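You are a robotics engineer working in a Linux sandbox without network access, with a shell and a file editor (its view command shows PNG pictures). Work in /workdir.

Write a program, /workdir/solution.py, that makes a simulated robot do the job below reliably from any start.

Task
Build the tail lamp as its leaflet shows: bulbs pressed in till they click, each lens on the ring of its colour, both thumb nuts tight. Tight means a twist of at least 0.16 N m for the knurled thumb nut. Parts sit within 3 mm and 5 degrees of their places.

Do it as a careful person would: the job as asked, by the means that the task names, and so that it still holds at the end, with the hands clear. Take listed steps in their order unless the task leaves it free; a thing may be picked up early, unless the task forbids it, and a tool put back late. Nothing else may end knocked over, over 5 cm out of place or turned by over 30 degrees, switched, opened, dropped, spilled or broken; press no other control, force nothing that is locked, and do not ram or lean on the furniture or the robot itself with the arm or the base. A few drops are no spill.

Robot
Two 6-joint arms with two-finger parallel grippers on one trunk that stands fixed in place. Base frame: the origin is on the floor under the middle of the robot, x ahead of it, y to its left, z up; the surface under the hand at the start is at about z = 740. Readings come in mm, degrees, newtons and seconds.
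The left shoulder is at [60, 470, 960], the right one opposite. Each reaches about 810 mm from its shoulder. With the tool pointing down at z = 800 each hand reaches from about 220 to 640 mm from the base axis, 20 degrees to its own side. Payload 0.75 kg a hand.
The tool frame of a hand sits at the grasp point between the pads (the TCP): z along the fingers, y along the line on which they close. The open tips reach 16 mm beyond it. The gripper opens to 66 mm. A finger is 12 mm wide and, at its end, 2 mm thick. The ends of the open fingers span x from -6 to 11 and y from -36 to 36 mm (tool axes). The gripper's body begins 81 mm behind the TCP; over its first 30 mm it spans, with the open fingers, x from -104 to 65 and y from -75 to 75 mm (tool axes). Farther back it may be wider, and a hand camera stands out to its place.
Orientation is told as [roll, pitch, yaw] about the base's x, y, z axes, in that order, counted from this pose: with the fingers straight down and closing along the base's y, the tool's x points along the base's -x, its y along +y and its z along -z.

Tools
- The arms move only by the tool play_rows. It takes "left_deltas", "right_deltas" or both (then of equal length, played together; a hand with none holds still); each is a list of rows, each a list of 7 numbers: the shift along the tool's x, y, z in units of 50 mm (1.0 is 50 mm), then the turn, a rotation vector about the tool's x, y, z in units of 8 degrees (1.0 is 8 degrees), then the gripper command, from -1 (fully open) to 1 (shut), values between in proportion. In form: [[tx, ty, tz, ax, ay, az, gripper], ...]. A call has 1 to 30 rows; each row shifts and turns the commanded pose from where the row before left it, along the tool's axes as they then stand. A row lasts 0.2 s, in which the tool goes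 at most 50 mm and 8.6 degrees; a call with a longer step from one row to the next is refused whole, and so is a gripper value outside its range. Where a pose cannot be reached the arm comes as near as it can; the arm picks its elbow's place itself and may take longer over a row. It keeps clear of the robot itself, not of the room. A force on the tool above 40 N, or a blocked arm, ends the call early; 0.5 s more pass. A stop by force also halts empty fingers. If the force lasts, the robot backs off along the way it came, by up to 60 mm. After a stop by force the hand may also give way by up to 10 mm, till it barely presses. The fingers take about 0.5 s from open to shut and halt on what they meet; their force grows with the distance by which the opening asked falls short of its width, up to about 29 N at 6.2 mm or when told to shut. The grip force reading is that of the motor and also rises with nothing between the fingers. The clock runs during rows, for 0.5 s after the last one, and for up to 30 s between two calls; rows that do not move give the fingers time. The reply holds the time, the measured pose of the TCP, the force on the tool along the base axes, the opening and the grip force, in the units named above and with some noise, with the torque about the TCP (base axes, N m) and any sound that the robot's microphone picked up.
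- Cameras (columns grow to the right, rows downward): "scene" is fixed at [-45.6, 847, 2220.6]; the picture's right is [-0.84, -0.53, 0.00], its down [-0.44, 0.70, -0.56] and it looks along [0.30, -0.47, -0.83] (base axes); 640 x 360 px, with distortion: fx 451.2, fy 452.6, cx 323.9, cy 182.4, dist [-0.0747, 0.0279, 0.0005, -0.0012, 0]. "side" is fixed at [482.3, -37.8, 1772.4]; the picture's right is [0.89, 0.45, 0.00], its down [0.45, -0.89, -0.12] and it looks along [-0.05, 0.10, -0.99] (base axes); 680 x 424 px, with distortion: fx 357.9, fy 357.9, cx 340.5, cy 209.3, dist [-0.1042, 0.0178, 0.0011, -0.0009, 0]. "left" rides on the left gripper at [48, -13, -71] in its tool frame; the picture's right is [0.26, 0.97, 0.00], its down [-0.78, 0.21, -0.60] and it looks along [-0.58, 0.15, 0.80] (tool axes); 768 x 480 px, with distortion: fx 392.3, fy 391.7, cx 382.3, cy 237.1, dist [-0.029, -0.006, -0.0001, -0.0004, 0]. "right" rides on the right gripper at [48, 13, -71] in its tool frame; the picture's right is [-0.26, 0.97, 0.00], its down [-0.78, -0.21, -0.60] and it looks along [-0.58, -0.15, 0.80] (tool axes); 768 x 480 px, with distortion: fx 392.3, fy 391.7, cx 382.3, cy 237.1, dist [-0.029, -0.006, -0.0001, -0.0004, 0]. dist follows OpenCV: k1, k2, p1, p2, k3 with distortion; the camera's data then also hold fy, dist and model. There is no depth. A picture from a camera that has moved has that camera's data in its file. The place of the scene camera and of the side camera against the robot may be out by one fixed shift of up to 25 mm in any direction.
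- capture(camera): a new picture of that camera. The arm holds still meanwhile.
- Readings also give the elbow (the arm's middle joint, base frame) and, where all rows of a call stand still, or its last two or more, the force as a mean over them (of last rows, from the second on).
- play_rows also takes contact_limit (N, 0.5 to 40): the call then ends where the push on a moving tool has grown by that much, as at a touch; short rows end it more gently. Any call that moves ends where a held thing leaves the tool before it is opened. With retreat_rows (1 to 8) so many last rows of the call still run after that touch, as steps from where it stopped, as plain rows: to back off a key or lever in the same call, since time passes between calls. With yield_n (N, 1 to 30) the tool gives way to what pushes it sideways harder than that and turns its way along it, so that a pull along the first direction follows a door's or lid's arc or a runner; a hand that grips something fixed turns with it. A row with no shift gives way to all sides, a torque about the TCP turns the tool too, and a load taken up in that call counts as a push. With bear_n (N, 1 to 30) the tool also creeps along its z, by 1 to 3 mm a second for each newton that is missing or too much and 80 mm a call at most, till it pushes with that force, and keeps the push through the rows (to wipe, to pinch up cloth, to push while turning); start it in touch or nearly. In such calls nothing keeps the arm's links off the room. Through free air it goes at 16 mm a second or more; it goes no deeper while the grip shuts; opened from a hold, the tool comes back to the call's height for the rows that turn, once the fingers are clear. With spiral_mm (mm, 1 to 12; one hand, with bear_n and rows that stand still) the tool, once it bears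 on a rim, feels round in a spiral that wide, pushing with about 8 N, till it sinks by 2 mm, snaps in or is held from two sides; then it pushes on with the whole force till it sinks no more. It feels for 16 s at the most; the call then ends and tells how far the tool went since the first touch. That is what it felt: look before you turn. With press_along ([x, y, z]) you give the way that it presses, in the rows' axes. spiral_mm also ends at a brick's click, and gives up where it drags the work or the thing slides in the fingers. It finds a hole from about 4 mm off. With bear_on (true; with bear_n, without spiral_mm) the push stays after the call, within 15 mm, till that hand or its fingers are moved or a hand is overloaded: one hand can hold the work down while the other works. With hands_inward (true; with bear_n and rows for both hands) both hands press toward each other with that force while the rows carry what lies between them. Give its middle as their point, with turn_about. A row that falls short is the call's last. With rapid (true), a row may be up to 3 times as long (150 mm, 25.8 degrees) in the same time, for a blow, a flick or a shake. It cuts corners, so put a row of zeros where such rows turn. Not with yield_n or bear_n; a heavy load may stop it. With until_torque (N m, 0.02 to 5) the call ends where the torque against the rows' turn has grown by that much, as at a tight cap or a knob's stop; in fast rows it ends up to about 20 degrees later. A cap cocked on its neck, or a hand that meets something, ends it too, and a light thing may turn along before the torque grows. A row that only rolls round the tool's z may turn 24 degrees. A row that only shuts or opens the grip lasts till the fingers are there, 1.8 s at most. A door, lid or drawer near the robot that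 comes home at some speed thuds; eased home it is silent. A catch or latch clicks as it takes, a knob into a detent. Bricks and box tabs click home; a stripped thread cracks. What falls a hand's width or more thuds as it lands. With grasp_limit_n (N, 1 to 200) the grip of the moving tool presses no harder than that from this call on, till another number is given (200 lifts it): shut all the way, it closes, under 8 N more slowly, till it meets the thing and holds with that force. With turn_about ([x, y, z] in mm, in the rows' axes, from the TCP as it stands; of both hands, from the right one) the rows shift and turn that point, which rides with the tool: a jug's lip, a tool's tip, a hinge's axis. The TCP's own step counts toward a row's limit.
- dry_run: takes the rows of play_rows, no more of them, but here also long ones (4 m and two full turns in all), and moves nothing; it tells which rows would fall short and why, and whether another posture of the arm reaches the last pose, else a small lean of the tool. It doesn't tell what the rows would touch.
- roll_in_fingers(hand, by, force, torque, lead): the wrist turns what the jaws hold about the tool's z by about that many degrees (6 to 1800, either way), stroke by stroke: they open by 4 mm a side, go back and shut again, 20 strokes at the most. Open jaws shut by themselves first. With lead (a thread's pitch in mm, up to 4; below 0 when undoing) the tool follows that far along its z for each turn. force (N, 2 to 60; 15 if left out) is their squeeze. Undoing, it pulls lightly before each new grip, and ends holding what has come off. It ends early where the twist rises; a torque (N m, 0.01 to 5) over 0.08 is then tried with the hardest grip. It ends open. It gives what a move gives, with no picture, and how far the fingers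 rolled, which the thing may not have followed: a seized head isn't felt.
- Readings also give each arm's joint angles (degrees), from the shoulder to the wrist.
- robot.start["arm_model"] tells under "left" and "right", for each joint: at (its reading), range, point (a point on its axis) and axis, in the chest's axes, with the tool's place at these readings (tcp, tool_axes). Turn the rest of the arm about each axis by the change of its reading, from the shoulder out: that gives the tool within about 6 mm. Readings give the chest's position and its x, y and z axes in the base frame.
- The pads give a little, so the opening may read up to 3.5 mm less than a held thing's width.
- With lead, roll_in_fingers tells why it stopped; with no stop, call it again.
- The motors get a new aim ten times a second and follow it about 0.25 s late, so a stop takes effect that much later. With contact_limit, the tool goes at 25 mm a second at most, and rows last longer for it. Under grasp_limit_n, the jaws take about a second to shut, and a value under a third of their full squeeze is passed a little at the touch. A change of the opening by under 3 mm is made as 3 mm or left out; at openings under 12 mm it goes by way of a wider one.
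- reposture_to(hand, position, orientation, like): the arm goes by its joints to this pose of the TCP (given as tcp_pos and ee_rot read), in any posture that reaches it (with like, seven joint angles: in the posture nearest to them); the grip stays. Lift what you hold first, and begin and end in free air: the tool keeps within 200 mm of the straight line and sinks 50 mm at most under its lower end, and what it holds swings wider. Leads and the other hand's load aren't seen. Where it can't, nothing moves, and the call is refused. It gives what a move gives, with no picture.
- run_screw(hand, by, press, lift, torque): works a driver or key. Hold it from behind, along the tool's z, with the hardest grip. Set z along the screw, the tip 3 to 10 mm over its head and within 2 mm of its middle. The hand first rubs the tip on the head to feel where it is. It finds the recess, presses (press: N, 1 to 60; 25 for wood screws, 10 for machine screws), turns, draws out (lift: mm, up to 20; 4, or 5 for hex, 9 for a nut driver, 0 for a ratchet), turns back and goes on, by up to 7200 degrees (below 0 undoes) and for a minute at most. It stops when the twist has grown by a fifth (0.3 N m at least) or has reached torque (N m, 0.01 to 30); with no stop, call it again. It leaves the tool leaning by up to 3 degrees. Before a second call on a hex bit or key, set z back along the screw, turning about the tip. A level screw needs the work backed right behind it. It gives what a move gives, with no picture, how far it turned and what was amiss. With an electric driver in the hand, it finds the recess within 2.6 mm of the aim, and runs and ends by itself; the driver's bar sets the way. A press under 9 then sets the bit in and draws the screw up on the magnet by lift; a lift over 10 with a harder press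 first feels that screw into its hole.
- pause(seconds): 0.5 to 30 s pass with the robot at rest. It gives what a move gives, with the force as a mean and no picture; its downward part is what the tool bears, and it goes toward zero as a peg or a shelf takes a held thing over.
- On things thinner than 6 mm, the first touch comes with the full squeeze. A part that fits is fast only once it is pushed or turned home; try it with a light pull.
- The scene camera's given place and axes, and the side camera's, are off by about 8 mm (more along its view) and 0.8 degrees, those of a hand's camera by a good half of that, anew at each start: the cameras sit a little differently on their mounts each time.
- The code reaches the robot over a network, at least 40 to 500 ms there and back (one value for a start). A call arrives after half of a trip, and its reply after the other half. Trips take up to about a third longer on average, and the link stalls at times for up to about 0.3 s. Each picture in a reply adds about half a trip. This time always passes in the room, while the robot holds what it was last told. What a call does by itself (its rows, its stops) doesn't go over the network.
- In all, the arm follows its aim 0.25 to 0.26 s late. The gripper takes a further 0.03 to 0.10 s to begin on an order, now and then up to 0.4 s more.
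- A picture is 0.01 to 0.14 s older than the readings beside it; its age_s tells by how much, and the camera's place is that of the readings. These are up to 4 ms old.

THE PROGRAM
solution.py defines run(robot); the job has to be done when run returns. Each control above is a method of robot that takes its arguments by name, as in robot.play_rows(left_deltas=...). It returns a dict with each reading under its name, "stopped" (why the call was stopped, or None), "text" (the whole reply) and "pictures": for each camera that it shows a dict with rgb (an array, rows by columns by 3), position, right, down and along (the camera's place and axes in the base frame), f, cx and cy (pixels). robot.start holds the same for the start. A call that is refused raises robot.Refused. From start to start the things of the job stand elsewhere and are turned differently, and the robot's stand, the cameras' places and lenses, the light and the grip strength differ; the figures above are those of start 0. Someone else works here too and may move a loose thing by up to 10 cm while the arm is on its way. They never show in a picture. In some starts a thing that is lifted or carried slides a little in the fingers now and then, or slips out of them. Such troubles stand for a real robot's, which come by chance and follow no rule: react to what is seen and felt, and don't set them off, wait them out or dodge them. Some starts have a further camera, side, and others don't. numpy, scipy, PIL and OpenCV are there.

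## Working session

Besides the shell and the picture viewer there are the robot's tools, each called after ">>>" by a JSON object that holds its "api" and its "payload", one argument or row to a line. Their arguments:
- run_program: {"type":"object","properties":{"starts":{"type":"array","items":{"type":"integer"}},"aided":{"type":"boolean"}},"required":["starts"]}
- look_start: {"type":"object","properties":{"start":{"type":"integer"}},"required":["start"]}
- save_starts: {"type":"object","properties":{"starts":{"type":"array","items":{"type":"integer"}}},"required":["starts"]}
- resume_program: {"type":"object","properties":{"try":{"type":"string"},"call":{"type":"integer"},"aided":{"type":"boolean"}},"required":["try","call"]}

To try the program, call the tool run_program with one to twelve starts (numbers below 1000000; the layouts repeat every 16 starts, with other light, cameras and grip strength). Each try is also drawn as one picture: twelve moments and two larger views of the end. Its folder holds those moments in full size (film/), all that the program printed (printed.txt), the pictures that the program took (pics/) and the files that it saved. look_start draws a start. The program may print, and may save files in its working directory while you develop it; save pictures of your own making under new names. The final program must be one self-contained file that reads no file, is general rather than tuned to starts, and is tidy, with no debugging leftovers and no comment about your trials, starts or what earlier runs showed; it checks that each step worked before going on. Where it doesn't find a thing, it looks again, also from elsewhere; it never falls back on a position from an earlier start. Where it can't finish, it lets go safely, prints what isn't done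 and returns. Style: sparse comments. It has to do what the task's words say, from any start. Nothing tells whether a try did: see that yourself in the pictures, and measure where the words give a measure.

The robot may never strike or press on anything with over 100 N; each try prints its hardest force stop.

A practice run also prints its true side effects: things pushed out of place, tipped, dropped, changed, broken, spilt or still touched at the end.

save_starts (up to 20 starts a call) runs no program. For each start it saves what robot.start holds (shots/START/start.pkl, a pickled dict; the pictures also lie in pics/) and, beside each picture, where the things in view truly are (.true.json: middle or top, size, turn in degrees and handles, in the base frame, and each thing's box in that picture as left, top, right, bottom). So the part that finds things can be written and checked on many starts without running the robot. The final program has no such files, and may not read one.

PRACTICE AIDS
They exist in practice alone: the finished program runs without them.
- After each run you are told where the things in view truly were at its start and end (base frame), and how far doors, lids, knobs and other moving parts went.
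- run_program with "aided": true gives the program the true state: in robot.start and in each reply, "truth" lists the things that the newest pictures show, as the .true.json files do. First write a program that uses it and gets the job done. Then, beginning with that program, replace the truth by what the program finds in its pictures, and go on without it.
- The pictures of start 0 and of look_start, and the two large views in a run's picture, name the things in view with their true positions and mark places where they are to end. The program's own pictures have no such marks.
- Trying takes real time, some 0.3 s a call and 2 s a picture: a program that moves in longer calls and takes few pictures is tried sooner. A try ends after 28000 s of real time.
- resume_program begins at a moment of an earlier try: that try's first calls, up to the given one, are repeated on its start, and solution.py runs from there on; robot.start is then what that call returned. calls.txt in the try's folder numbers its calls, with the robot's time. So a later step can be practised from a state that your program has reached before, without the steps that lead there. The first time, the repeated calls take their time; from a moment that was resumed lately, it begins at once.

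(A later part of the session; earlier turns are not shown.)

>>> {"api": "run_program", "payload": {
  "starts": [123,124,125,126,127,128,129,130,131,132,133,134]
}}

```text
start 123: the program ran to its end; ended at 1338 s after 850 calls; force stops 0; side effects: none; picture: runs/040_start123/film.png
truly, at the start (base frame, mm): tail lamp housing middle [411.0, 54.0, 757.0], turned -96.0 degrees; lamp reflector middle [471.0, 355.0, 750.0], turned -10.0 degrees; orange lens middle [464.0, -172.0, 765.0], turned 90.0 degrees; lamp reflector middle [285.0, 376.0, 750.0], turned -150.0 degrees; red lens middle [284.0, -109.0, 765.0], turned -104.0 degrees; lamp reflector middle [515.0, 263.0, 750.0], turned -77.0 degrees; white lens middle [407.0, -279.0, 765.0], turned 56.0 degrees; chrome bezel middle [522.0, 35.0, 752.0], turned -95.0 degrees; wedge bulb middle [310.0, 20.0, 750.0], turned -87.0 degrees; wedge bulb middle [365.0, 246.0, 750.0], turned 178.0 degrees; wedge bulb middle [324.0, 120.0, 750.0], turned 10.0 degrees; knurled thumb nut middle [311.0, 63.0, 747.0], turned -67.0 degrees; knurled thumb nut middle [228.0, -29.0, 747.0], turned -127.0 degrees; tail lamp leaflet middle [715.0, 143.0, 873.0], turned -86.0 degrees
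truly, at the end (base frame, mm): tail lamp housing middle [410.0, 73.0, 757.0], turned -100.0 degrees; lamp reflector middle [430.0, 143.0, 766.0], turned -44.0 degrees; orange lens middle [431.0, 143.0, 781.0], turned 159.0 degrees; lamp reflector middle [418.0, 72.0, 766.0], turned 174.0 degrees; red lens middle [417.0, 71.0, 781.0], turned -93.0 degrees; lamp reflector middle [405.0, 1.0, 766.0], turned -111.0 degrees; white lens middle [405.0, 1.0, 781.0], turned 71.0 degrees; chrome bezel middle [417.0, 72.0, 763.0], turned -100.0 degrees; wedge bulb middle [430.0, 143.0, 779.0], turned -100.0 degrees; wedge bulb middle [405.0, 1.0, 779.0], turned 79.0 degrees; wedge bulb middle [417.0, 72.0, 779.0], turned -100.0 degrees; knurled thumb nut middle [441.0, 206.0, 774.0], turned -166.0 degrees; knurled thumb nut middle [394.0, -62.0, 774.0], turned -147.0 degrees; dirty filter middle [381.0, -470.0, 762.0], turned -92.0 degrees; wing nut middle [337.0, -642.0, 873.0], turned -95.0 degrees; air cleaner lid middle [332.0, -702.0, 866.0], turned -95.0 degrees
truly, parts that move: blue kit box left lid wing turns from 90 (shut) to 0 (open) degrees: 0 at the start, 0 to 0 on the way, 0 at the end; blue kit box left back ear turns from 90 (shut) to 0 (open) degrees: 0 at the start, 0 to 0 on the way, 0 at the end

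start 124: the program ran to its end; ended at 1252 s after 897 calls; force stops 0; side effects: none; picture: runs/040_start124/film.png
truly, at the start (base frame, mm): tail lamp housing middle [465.0, -107.0, 757.0], turned -93.0 degrees; lamp reflector middle [517.0, 136.0, 750.0], turned 4.0 degrees; orange lens middle [403.0, -363.0, 765.0], turned 166.0 degrees; lamp reflector middle [426.0, 219.0, 750.0], turned 151.0 degrees; red lens middle [351.0, -216.0, 765.0], turned -160.0 degrees; lamp reflector middle [592.0, 81.0, 750.0], turned 173.0 degrees; white lens middle [533.0, -432.0, 765.0], turned 74.0 degrees; chrome bezel middle [587.0, -114.0, 752.0], turned -93.0 degrees; wedge bulb middle [506.0, 210.0, 750.0], turned 158.0 degrees; wedge bulb middle [318.0, 192.0, 750.0], turned -114.0 degrees; wedge bulb middle [391.0, 89.0, 750.0], turned 142.0 degrees; knurled thumb nut middle [305.0, -376.0, 747.0], turned 157.0 degrees; knurled thumb nut middle [480.0, -341.0, 747.0], turned 38.0 degrees; kit box leaflet middle [696.0, -491.0, 873.0], turned 87.0 degrees; dirty filter middle [456.0, -622.0, 762.0], turned -90.0 degrees
truly, at the end (base frame, mm): tail lamp housing middle [470.0, -105.0, 757.0], turned -93.0 degrees; lamp reflector middle [474.0, -177.0, 766.0], turned 40.0 degrees; orange lens middle [480.0, -34.0, 781.0], turned -104.0 degrees; lamp reflector middle [477.0, -105.0, 766.0], turned 64.0 degrees; red lens middle [477.0, -105.0, 781.0], turned -159.0 degrees; lamp reflector middle [481.0, -33.0, 766.0], turned 156.0 degrees; white lens middle [474.0, -178.0, 781.0], turned 44.0 degrees; chrome bezel middle [477.0, -105.0, 763.0], turned -93.0 degrees; wedge bulb middle [481.0, -33.0, 779.0], turned 88.0 degrees; wedge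 bulb middle [474.0, -177.0, 779.0], turned -93.0 degrees; knurled thumb nut middle [471.0, -241.0, 774.0], turned 152.0 degrees; knurled thumb nut middle [484.0, 31.0, 774.0], turned -126.0 degrees; dirty filter middle [456.0, -622.0, 762.0], turned -90.0 degrees; wing nut middle [416.0, -795.0, 873.0], turned -93.0 degrees
truly, parts that move: blue kit box left back ear turns from 90 (shut) to 0 (open) degrees: 0 at the start, 0 to 0 on the way, 0 at the end; blue kit box left lid wing turns from 90 (shut) to 0 (open) degrees: 0 at the start, 0 to 0 on the way, 0 at the end

start 125: the program ran to its end; ended at 1203 s after 799 calls; force stops 0; side effects: none; picture: runs/040_start125/film.png
truly, at the start (base frame, mm): tail lamp housing middle [392.0, 103.0, 757.0], turned -84.0 degrees; lamp reflector middle [260.0, 329.0, 750.0], turned 178.0 degrees; orange lens middle [509.0, -132.0, 765.0], turned 26.0 degrees; lamp reflector middle [414.0, 318.0, 750.0], turned 107.0 degrees; red lens middle [406.0, -120.0, 765.0], turned 155.0 degrees; lamp reflector middle [391.0, 405.0, 750.0], turned 37.0 degrees; white lens middle [348.0, -254.0, 765.0], turned 4.0 degrees; chrome bezel middle [505.0, 110.0, 752.0], turned -85.0 degrees; wedge bulb middle [217.0, 410.0, 750.0], turned 2.0 degrees; wedge bulb middle [330.0, -146.0, 750.0], turned -115.0 degrees; wedge bulb middle [327.0, 384.0, 750.0], turned 93.0 degrees; knurled thumb nut middle [273.0, -176.0, 747.0], turned -148.0 degrees; knurled thumb nut middle [274.0, 78.0, 747.0], turned 179.0 degrees
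truly, at the end (base frame, mm): tail lamp housing middle [392.0, 110.0, 757.0], turned -88.0 degrees; lamp reflector middle [402.0, 38.0, 766.0], turned 165.0 degrees; orange lens middle [397.0, 182.0, 781.0], turned 6.0 degrees; red lens middle [398.0, 110.0, 781.0], turned -138.0 degrees; lamp reflector middle [396.0, 182.0, 766.0], turned 5.0 degrees; white lens middle [402.0, 37.0, 781.0], turned 90.0 degrees; chrome bezel middle [398.0, 110.0, 763.0], turned -88.0 degrees; wedge bulb middle [399.0, 110.0, 779.0], turned -88.0 degrees; wedge bulb middle [396.0, 182.0, 779.0], turned -87.0 degrees; wedge bulb middle [402.0, 38.0, 779.0], turned 92.0 degrees; knurled thumb nut middle [404.0, -26.0, 774.0], turned 163.0 degrees; knurled thumb nut middle [394.0, 246.0, 774.0], turned 98.0 degrees; wing nut middle [442.0, -589.0, 873.0], turned -85.0 degrees; dirty filter middle [455.0, -412.0, 762.0], turned -82.0 degrees; air cleaner lid middle [447.0, -649.0, 866.0], turned -85.0 degrees; new filter middle [447.0, -649.0, 836.0], turned -85.0 degrees
truly, parts that move: blue kit box left lid wing turns from 90 (shut) to 0 (open) degrees: 0 at the start, 0 to 0 on the way, 0 at the end; blue kit box left back ear turns from 90 (shut) to 0 (open) degrees: 0 at the start, 0 to 0 on the way, 0 at the end

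start 126: the program ran to its end; ended at 1313 s after 890 calls; force stops 0; side effects: none; picture: runs/040_start126/film.png
truly, at the start (base frame, mm): tail lamp housing middle [446.0, 65.0, 757.0], turned -94.0 degrees; lamp reflector middle [592.0, 287.0, 750.0], turned 135.0 degrees; orange lens middle [464.0, -172.0, 765.0], turned 79.0 degrees; lamp reflector middle [509.0, 329.0, 750.0], turned -22.0 degrees; red lens middle [275.0, -224.0, 765.0], turned 118.0 degrees; lamp reflector middle [370.0, 374.0, 750.0], turned -33.0 degrees; white lens middle [416.0, -313.0, 765.0], turned -102.0 degrees; chrome bezel middle [552.0, 31.0, 752.0], turned -94.0 degrees; wedge bulb middle [497.0, 407.0, 750.0], turned -30.0 degrees; wedge bulb middle [333.0, 265.0, 750.0], turned -141.0 degrees; wedge bulb middle [347.0, -77.0, 750.0], turned -112.0 degrees; knurled thumb nut middle [399.0, -150.0, 747.0], turned -48.0 degrees; knurled thumb nut middle [301.0, -67.0, 747.0], turned -85.0 degrees; dirty filter middle [414.0, -475.0, 762.0], turned -91.0 degrees; kit box leaflet middle [655.0, -348.0, 873.0], turned 86.0 degrees
truly, at the end (base frame, mm): tail lamp housing middle [445.0, 75.0, 757.0], turned -96.0 degrees; lamp reflector middle [459.0, 146.0, 766.0], turned 122.0 degrees; orange lens middle [460.0, 147.0, 781.0], turned 136.0 degrees; lamp reflector middle [453.0, 75.0, 766.0], turned -53.0 degrees; red lens middle [452.0, 75.0, 781.0], turned 41.0 degrees; lamp reflector middle [445.0, 3.0, 766.0], turned -9.0 degrees; white lens middle [446.0, 3.0, 781.0], turned -29.0 degrees; chrome bezel middle [452.0, 74.0, 763.0], turned -96.0 degrees; wedge bulb middle [445.0, 3.0, 779.0], turned 85.0 degrees; wedge bulb middle [452.0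, 74.0, 779.0], turned -97.0 degrees; wedge bulb middle [459.0, 146.0, 779.0], turned -97.0 degrees; knurled thumb nut middle [439.0, -61.0, 774.0], turned -106.0 degrees; knurled thumb nut middle [466.0, 210.0, 774.0], turned 143.0 degrees; dirty filter middle [414.0, -475.0, 762.0], turned -91.0 degrees; wing nut middle [371.0, -647.0, 873.0], turned -94.0 degrees; air cleaner lid middle [367.0, -707.0, 866.0], turned -94.0 degrees
truly, parts that move: blue kit box left lid wing turns from 90 (shut) to 0 (open) degrees: 0 at the start, 0 to 0 on the way, 0 at the end; blue kit box left back ear turns from 90 (shut) to 0 (open) degrees: 0 at the start, 0 to 0 on the way, 0 at the end

start 127: the program ran to its end; ended at 1557 s after 1122 calls; force stops 0; side effects: none; picture: runs/040_start127/film.png
truly, at the start (base frame, mm): tail lamp housing middle [408.0, -25.0, 757.0], turned -93.0 degrees; lamp reflector middle [356.0, 198.0, 750.0], turned 29.0 degrees; orange lens middle [396.0, -227.0, 765.0], turned -91.0 degrees; lamp reflector middle [446.0, 275.0, 750.0], turned 101.0 degrees; red lens middle [296.0, -303.0, 765.0], turned 152.0 degrees; lamp reflector middle [546.0, 212.0, 750.0], turned -122.0 degrees; white lens middle [416.0, -366.0, 765.0], turned -33.0 degrees; chrome bezel middle [530.0, -40.0, 752.0], turned -93.0 degrees; wedge bulb middle [448.0, 191.0, 750.0], turned -169.0 degrees; wedge bulb middle [261.0, 145.0, 750.0], turned -136.0 degrees; wedge bulb middle [290.0, 295.0, 750.0], turned -158.0 degrees; knurled thumb nut middle [285.0, -60.0, 747.0], turned -115.0 degrees; knurled thumb nut middle [324.0, -230.0, 747.0], turned -156.0 degrees
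truly, at the end (base frame, mm): tail lamp housing middle [410.0, -11.0, 757.0], turned -99.0 degrees; lamp reflector middle [417.0, -11.0, 766.0], turned -7.0 degrees; orange lens middle [429.0, 59.0, 781.0], turned -129.0 degrees; lamp reflector middle [406.0, -83.0, 766.0], turned 21.0 degrees; red lens middle [417.0, -11.0, 781.0], turned 56.0 degrees; lamp reflector middle [430.0, 59.0, 766.0], turned -143.0 degrees; white lens middle [406.0, -82.0, 781.0], turned -9.0 degrees; chrome bezel middle [416.0, -12.0, 763.0], turned -99.0 degrees; wedge bulb middle [406.0, -83.0, 779.0], turned 82.0 degrees; wedge bulb middle [417.0, -12.0, 779.0], turned 81.0 degrees; knurled thumb nut middle [439.0, 122.0, 774.0], turned 160.0 degrees; knurled thumb nut middle [395.0, -146.0, 774.0], turned 147.0 degrees; dirty filter middle [402.0, -549.0, 762.0], turned -90.0 degrees; wing nut middle [363.0, -722.0, 873.0], turned -93.0 degrees; kit box leaflet middle [641.0, -416.0, 873.0], turned 87.0 degrees; air cleaner lid middle [360.0, -782.0, 866.0], turned -93.0 degrees
truly, parts that move: blue kit box left lid wing turns from 90 (shut) to 0 (open) degrees: 0 at the start, 0 to 0 on the way, 0 at the end; blue kit box left back ear turns from 90 (shut) to 0 (open) degrees: 0 at the start, 0 to 0 on the way, 0 at the end

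start 128: the program ran to its end; ended at 1937 s after 1238 calls; force stops 0; side effects: none; picture: runs/040_start128/film.png
truly, at the start (base frame, mm): tail lamp housing middle [496.0, 61.0, 757.0], turned -92.0 degrees; lamp reflector middle [423.0, 276.0, 750.0], turned 88.0 degrees; orange lens middle [574.0, -297.0, 765.0], turned 123.0 degrees; lamp reflector middle [515.0, 296.0, 750.0], turned -14.0 degrees; red lens middle [330.0, -144.0, 765.0], turned 9.0 degrees; lamp reflector middle [603.0, 305.0, 750.0], turned 42.0 degrees; white lens middle [427.0, -238.0, 765.0], turned 146.0 degrees; chrome bezel middle [612.0, 57.0, 752.0], turned -92.0 degrees; wedge bulb middle [444.0, 404.0, 750.0], turned 142.0 degrees; wedge bulb middle [524.0, 369.0, 750.0], turned -45.0 degrees; wedge bulb middle [321.0, 137.0, 750.0], turned 105.0 degrees; knurled thumb nut middle [401.0, -114.0, 747.0], turned -56.0 degrees; knurled thumb nut middle [411.0, 27.0, 747.0], turned 27.0 degrees
truly, at the end (base frame, mm): tail lamp housing middle [490.0, 69.0, 757.0], turned -102.0 degrees; lamp reflector middle [497.0, 68.0, 766.0], turned 34.0 degrees; orange lens middle [512.0, 138.0, 781.0], turned 145.0 degrees; lamp reflector middle [511.0, 139.0, 766.0], turned -40.0 degrees; red lens middle [498.0, 68.0, 781.0], turned 89.0 degrees; lamp reflector middle [482.0, -2.0, 766.0], turned 33.0 degrees; white lens middle [483.0, -3.0, 781.0], turned 108.0 degrees; chrome bezel middle [497.0, 69.0, 763.0], turned -102.0 degrees; wedge bulb middle [497.0, 68.0, 779.0], turned -101.0 degrees; wedge bulb middle [511.0, 138.0, 779.0], turned -101.0 degrees; wedge bulb middle [482.0, -3.0, 779.0], turned 79.0 degrees; knurled thumb nut middle [469.0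, -66.0, 774.0], turned -84.0 degrees; knurled thumb nut middle [524.0, 201.0, 774.0], turned -79.0 degrees; dirty filter middle [492.0, -454.0, 762.0], turned -89.0 degrees; wing nut middle [455.0, -628.0, 873.0], turned -92.0 degrees; air cleaner lid middle [453.0, -688.0, 866.0], turned -92.0 degrees
truly, parts that move: blue kit box left side turns from 90 (shut) to 0 (open) degrees: 0 at the start, 0 to 0 on the way, 0 at the end

start 129: the program ran to its end; ended at 1185 s after 854 calls; force stops 0; side effects: none; picture: runs/040_start129/film.png
truly, at the start (base frame, mm): tail lamp housing middle [477.0, -10.0, 757.0], turned -86.0 degrees; lamp reflector middle [330.0, 180.0, 750.0], turned 38.0 degrees; orange lens middle [560.0, -215.0, 765.0], turned -8.0 degrees; lamp reflector middle [582.0, 216.0, 750.0], turned -169.0 degrees; red lens middle [409.0, -250.0, 765.0], turned -6.0 degrees; lamp reflector middle [425.0, 240.0, 750.0], turned 116.0 degrees; white lens middle [331.0, -139.0, 765.0], turned -42.0 degrees; chrome bezel middle [582.0, 4.0, 752.0], turned -87.0 degrees; wedge bulb middle [442.0, 316.0, 750.0], turned -134.0 degrees; wedge bulb middle [363.0, -41.0, 750.0], turned -85.0 degrees; wedge bulb middle [384.0, -335.0, 750.0], turned -119.0 degrees; knurled thumb nut middle [332.0, -212.0, 747.0], turned 1.0 degrees; knurled thumb nut middle [314.0, -56.0, 747.0], turned 38.0 degrees
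truly, at the end (base frame, mm): tail lamp housing middle [476.0, 0.0, 757.0], turned -89.0 degrees; lamp reflector middle [483.0, 0.0, 766.0], turned 97.0 degrees; orange lens middle [482.0, 72.0, 781.0], turned 64.0 degrees; lamp reflector middle [485.0, -72.0, 766.0], turned -95.0 degrees; red lens middle [484.0, -1.0, 781.0], turned -39.0 degrees; lamp reflector middle [482.0, 72.0, 766.0], turned 99.0 degrees; white lens middle [485.0, -72.0, 781.0], turned -47.0 degrees; chrome bezel middle [483.0, -1.0, 763.0], turned -89.0 degrees; wedge bulb middle [483.0, 0.0, 779.0], turned 90.0 degrees; wedge bulb middle [481.0, 72.0, 779.0], turned -89.0 degrees; wedge bulb middle [485.0, -72.0, 779.0], turned 91.0 degrees; knurled thumb nut middle [486.0, -136.0, 774.0], turned -43.0 degrees; knurled thumb nut middle [480.0, 136.0, 774.0], turned -35.0 degrees; dirty filter middle [506.0, -515.0, 762.0], turned -84.0 degrees; wing nut middle [484.0, -691.0, 873.0], turned -87.0 degrees; air cleaner lid middle [487.0, -751.0, 866.0], turned -87.0 degrees
truly, parts that move: blue kit box left lid wing turns from 90 (shut) to 0 (open) degrees: 0 at the start, 0 to 0 on the way, 0 at the end

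start 130: the program ran to its end; ended at 1171 s after 813 calls; force stops 0; side effects: none; picture: runs/040_start130/film.png
truly, at the start (base frame, mm): tail lamp housing middle [407.0, 1.0, 757.0], turned -94.0 degrees; lamp reflector middle [317.0, 224.0, 750.0], turned 40.0 degrees; orange lens middle [408.0, -372.0, 765.0], turned 90.0 degrees; lamp reflector middle [478.0, 229.0, 750.0], turned -36.0 degrees; red lens middle [292.0, -206.0, 765.0], turned -159.0 degrees; lamp reflector middle [403.0, 315.0, 750.0], turned -94.0 degrees; white lens middle [309.0, -351.0, 765.0], turned -32.0 degrees; chrome bezel middle [530.0, -23.0, 752.0], turned -95.0 degrees; wedge bulb middle [466.0, 319.0, 750.0], turned -58.0 degrees; wedge bulb middle [268.0, -61.0, 750.0], turned -149.0 degrees; wedge bulb middle [247.0, 15.0, 750.0], turned -94.0 degrees; knurled thumb nut middle [468.0, -229.0, 747.0], turned -116.0 degrees; knurled thumb nut middle [221.0, -336.0, 747.0], turned 146.0 degrees; kit box leaflet middle [627.0, -403.0, 873.0], turned 85.0 degrees; dirty filter middle [383.0, -527.0, 762.0], turned -92.0 degrees; tail lamp leaflet middle [698.0, 119.0, 873.0], turned -96.0 degrees
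truly, at the end (base frame, mm): tail lamp housing middle [403.0, 6.0, 757.0], turned -98.0 degrees; lamp reflector middle [401.0, -67.0, 766.0], turned -36.0 degrees; orange lens middle [420.0, 76.0, 781.0], turned -163.0 degrees; lamp reflector middle [420.0, 76.0, 766.0], turned -56.0 degrees; red lens middle [410.0, 4.0, 781.0], turned -102.0 degrees; lamp reflector middle [410.0, 4.0, 766.0], turned -97.0 degrees; white lens middle [400.0, -67.0, 781.0], turned 10.0 degrees; chrome bezel middle [409.0, 5.0, 763.0], turned -98.0 degrees; wedge bulb middle [410.0, 5.0, 779.0], turned 82.0 degrees; wedge bulb middle [419.0, 76.0, 779.0], turned -97.0 degrees; wedge bulb middle [401.0, -67.0, 779.0], turned 83.0 degrees; knurled thumb nut middle [428.0, 140.0, 774.0], turned 104.0 degrees; knurled thumb nut middle [392.0, -130.0, 774.0], turned 123.0 degrees; dirty filter middle [383.0, -527.0, 762.0], turned -92.0 degrees; wing nut middle [337.0, -698.0, 873.0], turned -95.0 degrees; air cleaner lid middle [332.0, -758.0, 866.0], turned -95.0 degrees
truly, parts that move: blue kit box left lid wing turns from 90 (shut) to 0 (open) degrees: 0 at the start, 0 to 0 on the way, 0 at the end

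start 131: the program ran to its end; ended at 1340 s after 831 calls; force stops 0; side effects: none; picture: runs/040_start131/film.png
truly, at the start (base frame, mm): tail lamp housing middle [450.0, 29.0, 757.0], turned -100.0 degrees; lamp reflector middle [396.0, 257.0, 750.0], turned -116.0 degrees; orange lens middle [319.0, -369.0, 765.0], turned -96.0 degrees; lamp reflector middle [422.0, 342.0, 750.0], turned 99.0 degrees; red lens middle [481.0, -259.0, 765.0], turned -86.0 degrees; lamp reflector middle [616.0, 298.0, 750.0], turned 154.0 degrees; white lens middle [386.0, -281.0, 765.0], turned -172.0 degrees; chrome bezel middle [571.0, 1.0, 752.0], turned -96.0 degrees; wedge bulb middle [612.0, 193.0, 750.0], turned -82.0 degrees; wedge bulb middle [343.0, -21.0, 750.0], turned -142.0 degrees; wedge bulb middle [276.0, -224.0, 750.0], turned 4.0 degrees; knurled thumb nut middle [518.0, -178.0, 747.0], turned -157.0 degrees; knurled thumb nut middle [289.0, -135.0, 747.0], turned 113.0 degrees
truly, at the end (base frame, mm): tail lamp housing middle [446.0, 39.0, 757.0], turned -108.0 degrees; lamp reflector middle [475.0, 105.0, 766.0], turned -132.0 degrees; orange lens middle [475.0, 105.0, 781.0], turned -176.0 degrees; lamp reflector middle [430.0, -32.0, 766.0], turned 6.0 degrees; red lens middle [453.0, 37.0, 781.0], turned -107.0 degrees; lamp reflector middle [453.0, 37.0, 766.0], turned 114.0 degrees; white lens middle [430.0, -32.0, 781.0], turned 147.0 degrees; chrome bezel middle [452.0, 36.0, 763.0], turned -108.0 degrees; wedge bulb middle [430.0, -32.0, 779.0], turned 72.0 degrees; wedge bulb middle [452.0, 36.0, 779.0], turned -108.0 degrees; wedge bulb middle [475.0, 105.0, 779.0], turned -107.0 degrees; knurled thumb nut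 middle [410.0, -93.0, 774.0], turned 89.0 degrees; knurled thumb nut middle [495.0, 166.0, 774.0], turned 33.0 degrees; dirty filter middle [420.0, -501.0, 762.0], turned -93.0 degrees; wing nut middle [372.0, -672.0, 873.0], turned -96.0 degrees; air cleaner lid middle [366.0, -732.0, 866.0], turned -96.0 degrees
truly, parts that move: blue kit box left back ear turns from 90 (shut) to 0 (open) degrees: 0 at the start, 0 to 0 on the way, 0 at the end; blue kit box left lid wing turns from 90 (shut) to 0 (open) degrees: 0 at the start, 0 to 0 on the way, 0 at the end

start 132: the program ran to its end; ended at 1291 s after 766 calls; force stops 0; side effects: none; picture: runs/040_start132/film.png
truly, at the start (base frame, mm): tail lamp housing middle [482.0, -51.0, 757.0], turned -90.0 degrees; lamp reflector middle [435.0, 272.0, 750.0], turned -107.0 degrees; orange lens middle [536.0, -296.0, 765.0], turned -162.0 degrees; lamp reflector middle [516.0, 300.0, 750.0], turned 82.0 degrees; red lens middle [355.0, -280.0, 765.0], turned 75.0 degrees; lamp reflector middle [594.0, 310.0, 750.0], turned -70.0 degrees; white lens middle [415.0, -364.0, 765.0], turned 88.0 degrees; chrome bezel middle [586.0, 1.0, 752.0], turned -90.0 degrees; wedge bulb middle [313.0, -134.0, 750.0], turned -76.0 degrees; wedge bulb middle [556.0, 222.0, 750.0], turned 127.0 degrees; wedge bulb middle [318.0, 316.0, 750.0], turned 66.0 degrees; knurled thumb nut middle [392.0, 148.0, 747.0], turned 177.0 degrees; knurled thumb nut middle [296.0, -15.0, 747.0], turned 42.0 degrees
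truly, at the end (base frame, mm): tail lamp housing middle [483.0, -36.0, 757.0], turned -93.0 degrees; lamp reflector middle [487.0, -108.0, 766.0], turned 159.0 degrees; orange lens middle [494.0, 36.0, 781.0], turned -106.0 degrees; lamp reflector middle [491.0, -37.0, 766.0], turned 94.0 degrees; red lens middle [490.0, -36.0, 781.0], turned 145.0 degrees; lamp reflector middle [494.0, 36.0, 766.0], turned -102.0 degrees; white lens middle [487.0, -108.0, 781.0], turned 114.0 degrees; chrome bezel middle [490.0, -37.0, 763.0], turned -93.0 degrees; wedge bulb middle [494.0, 35.0, 779.0], turned -93.0 degrees; wedge bulb middle [487.0, -109.0, 779.0], turned 86.0 degrees; wedge bulb middle [490.0, -37.0, 779.0], turned 87.0 degrees; knurled thumb nut middle [497.0, 99.0, 774.0], turned 28.0 degrees; knurled thumb nut middle [483.0, -173.0, 774.0], turned 11.0 degrees; dirty filter middle [482.0, -513.0, 762.0], turned -87.0 degrees; wing nut middle [451.0, -688.0, 873.0], turned -90.0 degrees; air cleaner lid middle [451.0, -748.0, 866.0], turned -90.0 degrees
truly, parts that move: blue kit box left lid wing turns from 90 (shut) to 0 (open) degrees: 0 at the start, 0 to 0 on the way, 0 at the end; blue kit box left back ear turns from 90 (shut) to 0 (open) degrees: 0 at the start, 0 to 0 on the way, 0 at the end

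start 133: the program ran to its end; ended at 1132 s after 790 calls; force stops 0; side effects: none; picture: runs/040_start133/film.png
truly, at the start (base frame, mm): tail lamp housing middle [419.0, 106.0, 757.0], turned -86.0 degrees; lamp reflector middle [516.0, 361.0, 750.0], turned 178.0 degrees; orange lens middle [453.0, -194.0, 765.0], turned -72.0 degrees; lamp reflector middle [305.0, 334.0, 750.0], turned 36.0 degrees; red lens middle [312.0, -195.0, 765.0], turned -81.0 degrees; lamp reflector middle [405.0, 460.0, 750.0], turned -76.0 degrees; white lens middle [323.0, -103.0, 765.0], turned 135.0 degrees; chrome bezel middle [522.0, 131.0, 752.0], turned -84.0 degrees; wedge bulb middle [259.0, 100.0, 750.0], turned -67.0 degrees; wedge bulb middle [316.0, 60.0, 750.0], turned -94.0 degrees; wedge bulb middle [236.0, 440.0, 750.0], turned 66.0 degrees; knurled thumb nut middle [459.0, 300.0, 747.0], turned -172.0 degrees; knurled thumb nut middle [470.0, -108.0, 747.0], turned 98.0 degrees; tail lamp leaflet middle [693.0, 287.0, 873.0], turned -79.0 degrees; dirty filter middle [474.0, -392.0, 762.0], turned -81.0 degrees; kit box leaflet middle [690.0, -224.0, 873.0], turned 96.0 degrees
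truly, at the end (base frame, mm): tail lamp housing middle [413.0, 107.0, 757.0], turned -91.0 degrees; lamp reflector middle [422.0, 179.0, 766.0], turned 146.0 degrees; orange lens middle [423.0, 178.0, 781.0], turned -20.0 degrees; lamp reflector middle [420.0, 107.0, 766.0], turned 13.0 degrees; red lens middle [420.0, 107.0, 781.0], turned -133.0 degrees; lamp reflector middle [419.0, 35.0, 766.0], turned -126.0 degrees; white lens middle [419.0, 36.0, 781.0], turned 77.0 degrees; chrome bezel middle [420.0, 108.0, 763.0], turned -92.0 degrees; wedge bulb middle [420.0, 107.0, 779.0], turned -91.0 degrees; wedge bulb middle [422.0, 179.0, 779.0], turned -92.0 degrees; wedge bulb middle [418.0, 35.0, 779.0], turned 90.0 degrees; knurled thumb nut middle [423.0, 243.0, 774.0], turned 60.0 degrees; knurled thumb nut middle [417.0, -29.0, 774.0], turned 72.0 degrees; wing nut middle [462.0, -569.0, 873.0], turned -84.0 degrees; dirty filter middle [474.0, -392.0, 762.0], turned -81.0 degrees; air cleaner lid middle [468.0, -629.0, 866.0], turned -84.0 degrees
truly, parts that move: blue kit box left back ear turns from 90 (shut) to 0 (open) degrees: 0 at the start, 0 to 0 on the way, 0 at the end

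start 134: the program ran to its end; ended at 1366 s after 911 calls; force stops 0; side effects: none; picture: runs/040_start134/film.png
truly, at the start (base frame, mm): tail lamp housing middle [491.0, 126.0, 757.0], turned -90.0 degrees; lamp reflector middle [334.0, 346.0, 750.0], turned 29.0 degrees; orange lens middle [375.0, -33.0, 765.0], turned 125.0 degrees; lamp reflector middle [508.0, 431.0, 750.0], turned 17.0 degrees; red lens middle [386.0, -174.0, 765.0], turned -84.0 degrees; lamp reflector middle [433.0, 343.0, 750.0], turned -104.0 degrees; white lens middle [485.0, -144.0, 765.0], turned 88.0 degrees; chrome bezel middle [612.0, 114.0, 752.0], turned -86.0 degrees; wedge bulb middle [555.0, 334.0, 750.0], turned -81.0 degrees; wedge bulb middle [413.0, 432.0, 750.0], turned 92.0 degrees; wedge bulb middle [324.0, 271.0, 750.0], turned -84.0 degrees; knurled thumb nut middle [491.0, 358.0, 747.0], turned 92.0 degrees; knurled thumb nut middle [440.0, -249.0, 747.0], turned -106.0 degrees
truly, at the end (base frame, mm): tail lamp housing middle [496.0, 126.0, 757.0], turned -89.0 degrees; lamp reflector middle [503.0, 127.0, 766.0], turned 19.0 degrees; orange lens middle [501.0, 199.0, 781.0], turned 155.0 degrees; lamp reflector middle [504.0, 55.0, 766.0], turned -32.0 degrees; red lens middle [504.0, 128.0, 781.0], turned -51.0 degrees; lamp reflector middle [502.0, 199.0, 766.0], turned -118.0 degrees; white lens middle [504.0, 55.0, 781.0], turned 58.0 degrees; chrome bezel middle [503.0, 127.0, 763.0], turned -89.0 degrees; wedge bulb middle [502.0, 199.0, 779.0], turned -89.0 degrees; wedge bulb middle [504.0, 55.0, 779.0], turned -89.0 degrees; wedge bulb middle [503.0, 127.0, 779.0], turned -90.0 degrees; knurled thumb nut middle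 [501.0, 263.0, 774.0], turned -11.0 degrees; knurled thumb nut middle [505.0, -9.0, 774.0], turned -122.0 degrees; wing nut middle [529.0, -583.0, 873.0], turned -86.0 degrees; dirty filter middle [547.0, -406.0, 762.0], turned -83.0 degrees; air cleaner lid middle [533.0, -643.0, 866.0], turned -86.0 degrees
```

```bash
cd /workdir; cp solution.py tmp/solution_040.py; for d in runs/040_start*; do echo "== $d: printed: [$(cat $d/printed.txt 2>/dev/null)]  pics: $(ls $d/pics | grep -c png)"; done; ls runs/040_start128; head -5 runs/040_start128/calls.txt; cat dev/h.py
```

```text
== runs/040_start123: printed: []  pics: 157
== runs/040_start124: printed: []  pics: 162
== runs/040_start125: printed: []  pics: 180
== runs/040_start126: printed: []  pics: 159
== runs/040_start127: printed: []  pics: 184
== runs/040_start128: printed: []  pics: 199
== runs/040_start129: printed: []  pics: 158
== runs/040_start130: printed: []  pics: 154
== runs/040_start131: printed: []  pics: 158
== runs/040_start132: printed: []  pics: 149
== runs/040_start133: printed: []  pics: 156
== runs/040_start134: printed: []  pics: 167
calls.txt
film
film.png
pics
printed.txt
solution.py
1 2.7 s play_rows
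2 5.0 s play_rows
3 5.3 s capture
4 6.0 s capture
5 8.7 s play_rows
# usage: h.py cols scale run:idx ...   overlays the state after that view
exec(open('/workdir/dev/lib.py').read())
ims=[]
for a in sys.argv[3:]:
    name,i=a.split(':'); r=Run(name); i=int(i)%len(r.views); v=r.view(i); b=bench_at(r,min(i+1,len(r.views)-1)); arm=getattr(b,v.e['side']); c=canvas(v)
    if not arm.load: arm=getattr(bench_at(r,i),v.e['side'])
    if arm.load: fit_pic(v,arm.load.shape,v.tool@arm.held,c=c)
    b0=bench_at(r,i); b.lamp=b0.lamp
    fit_pic(v,b.lamp,b.housing,c=c,col=(255,255,0))
    im=c[0][::-1,::-1].copy(); cv2.putText(im,f"{name[-4:]} {i} c{v.e['call']} {v.e['tag'][1]}",(5,22),0,0.7,(0,255,255),2); ims.append(im)
mont(ims,int(sys.argv[1]),'tmp/a.png',float(sys.argv[2]))
```

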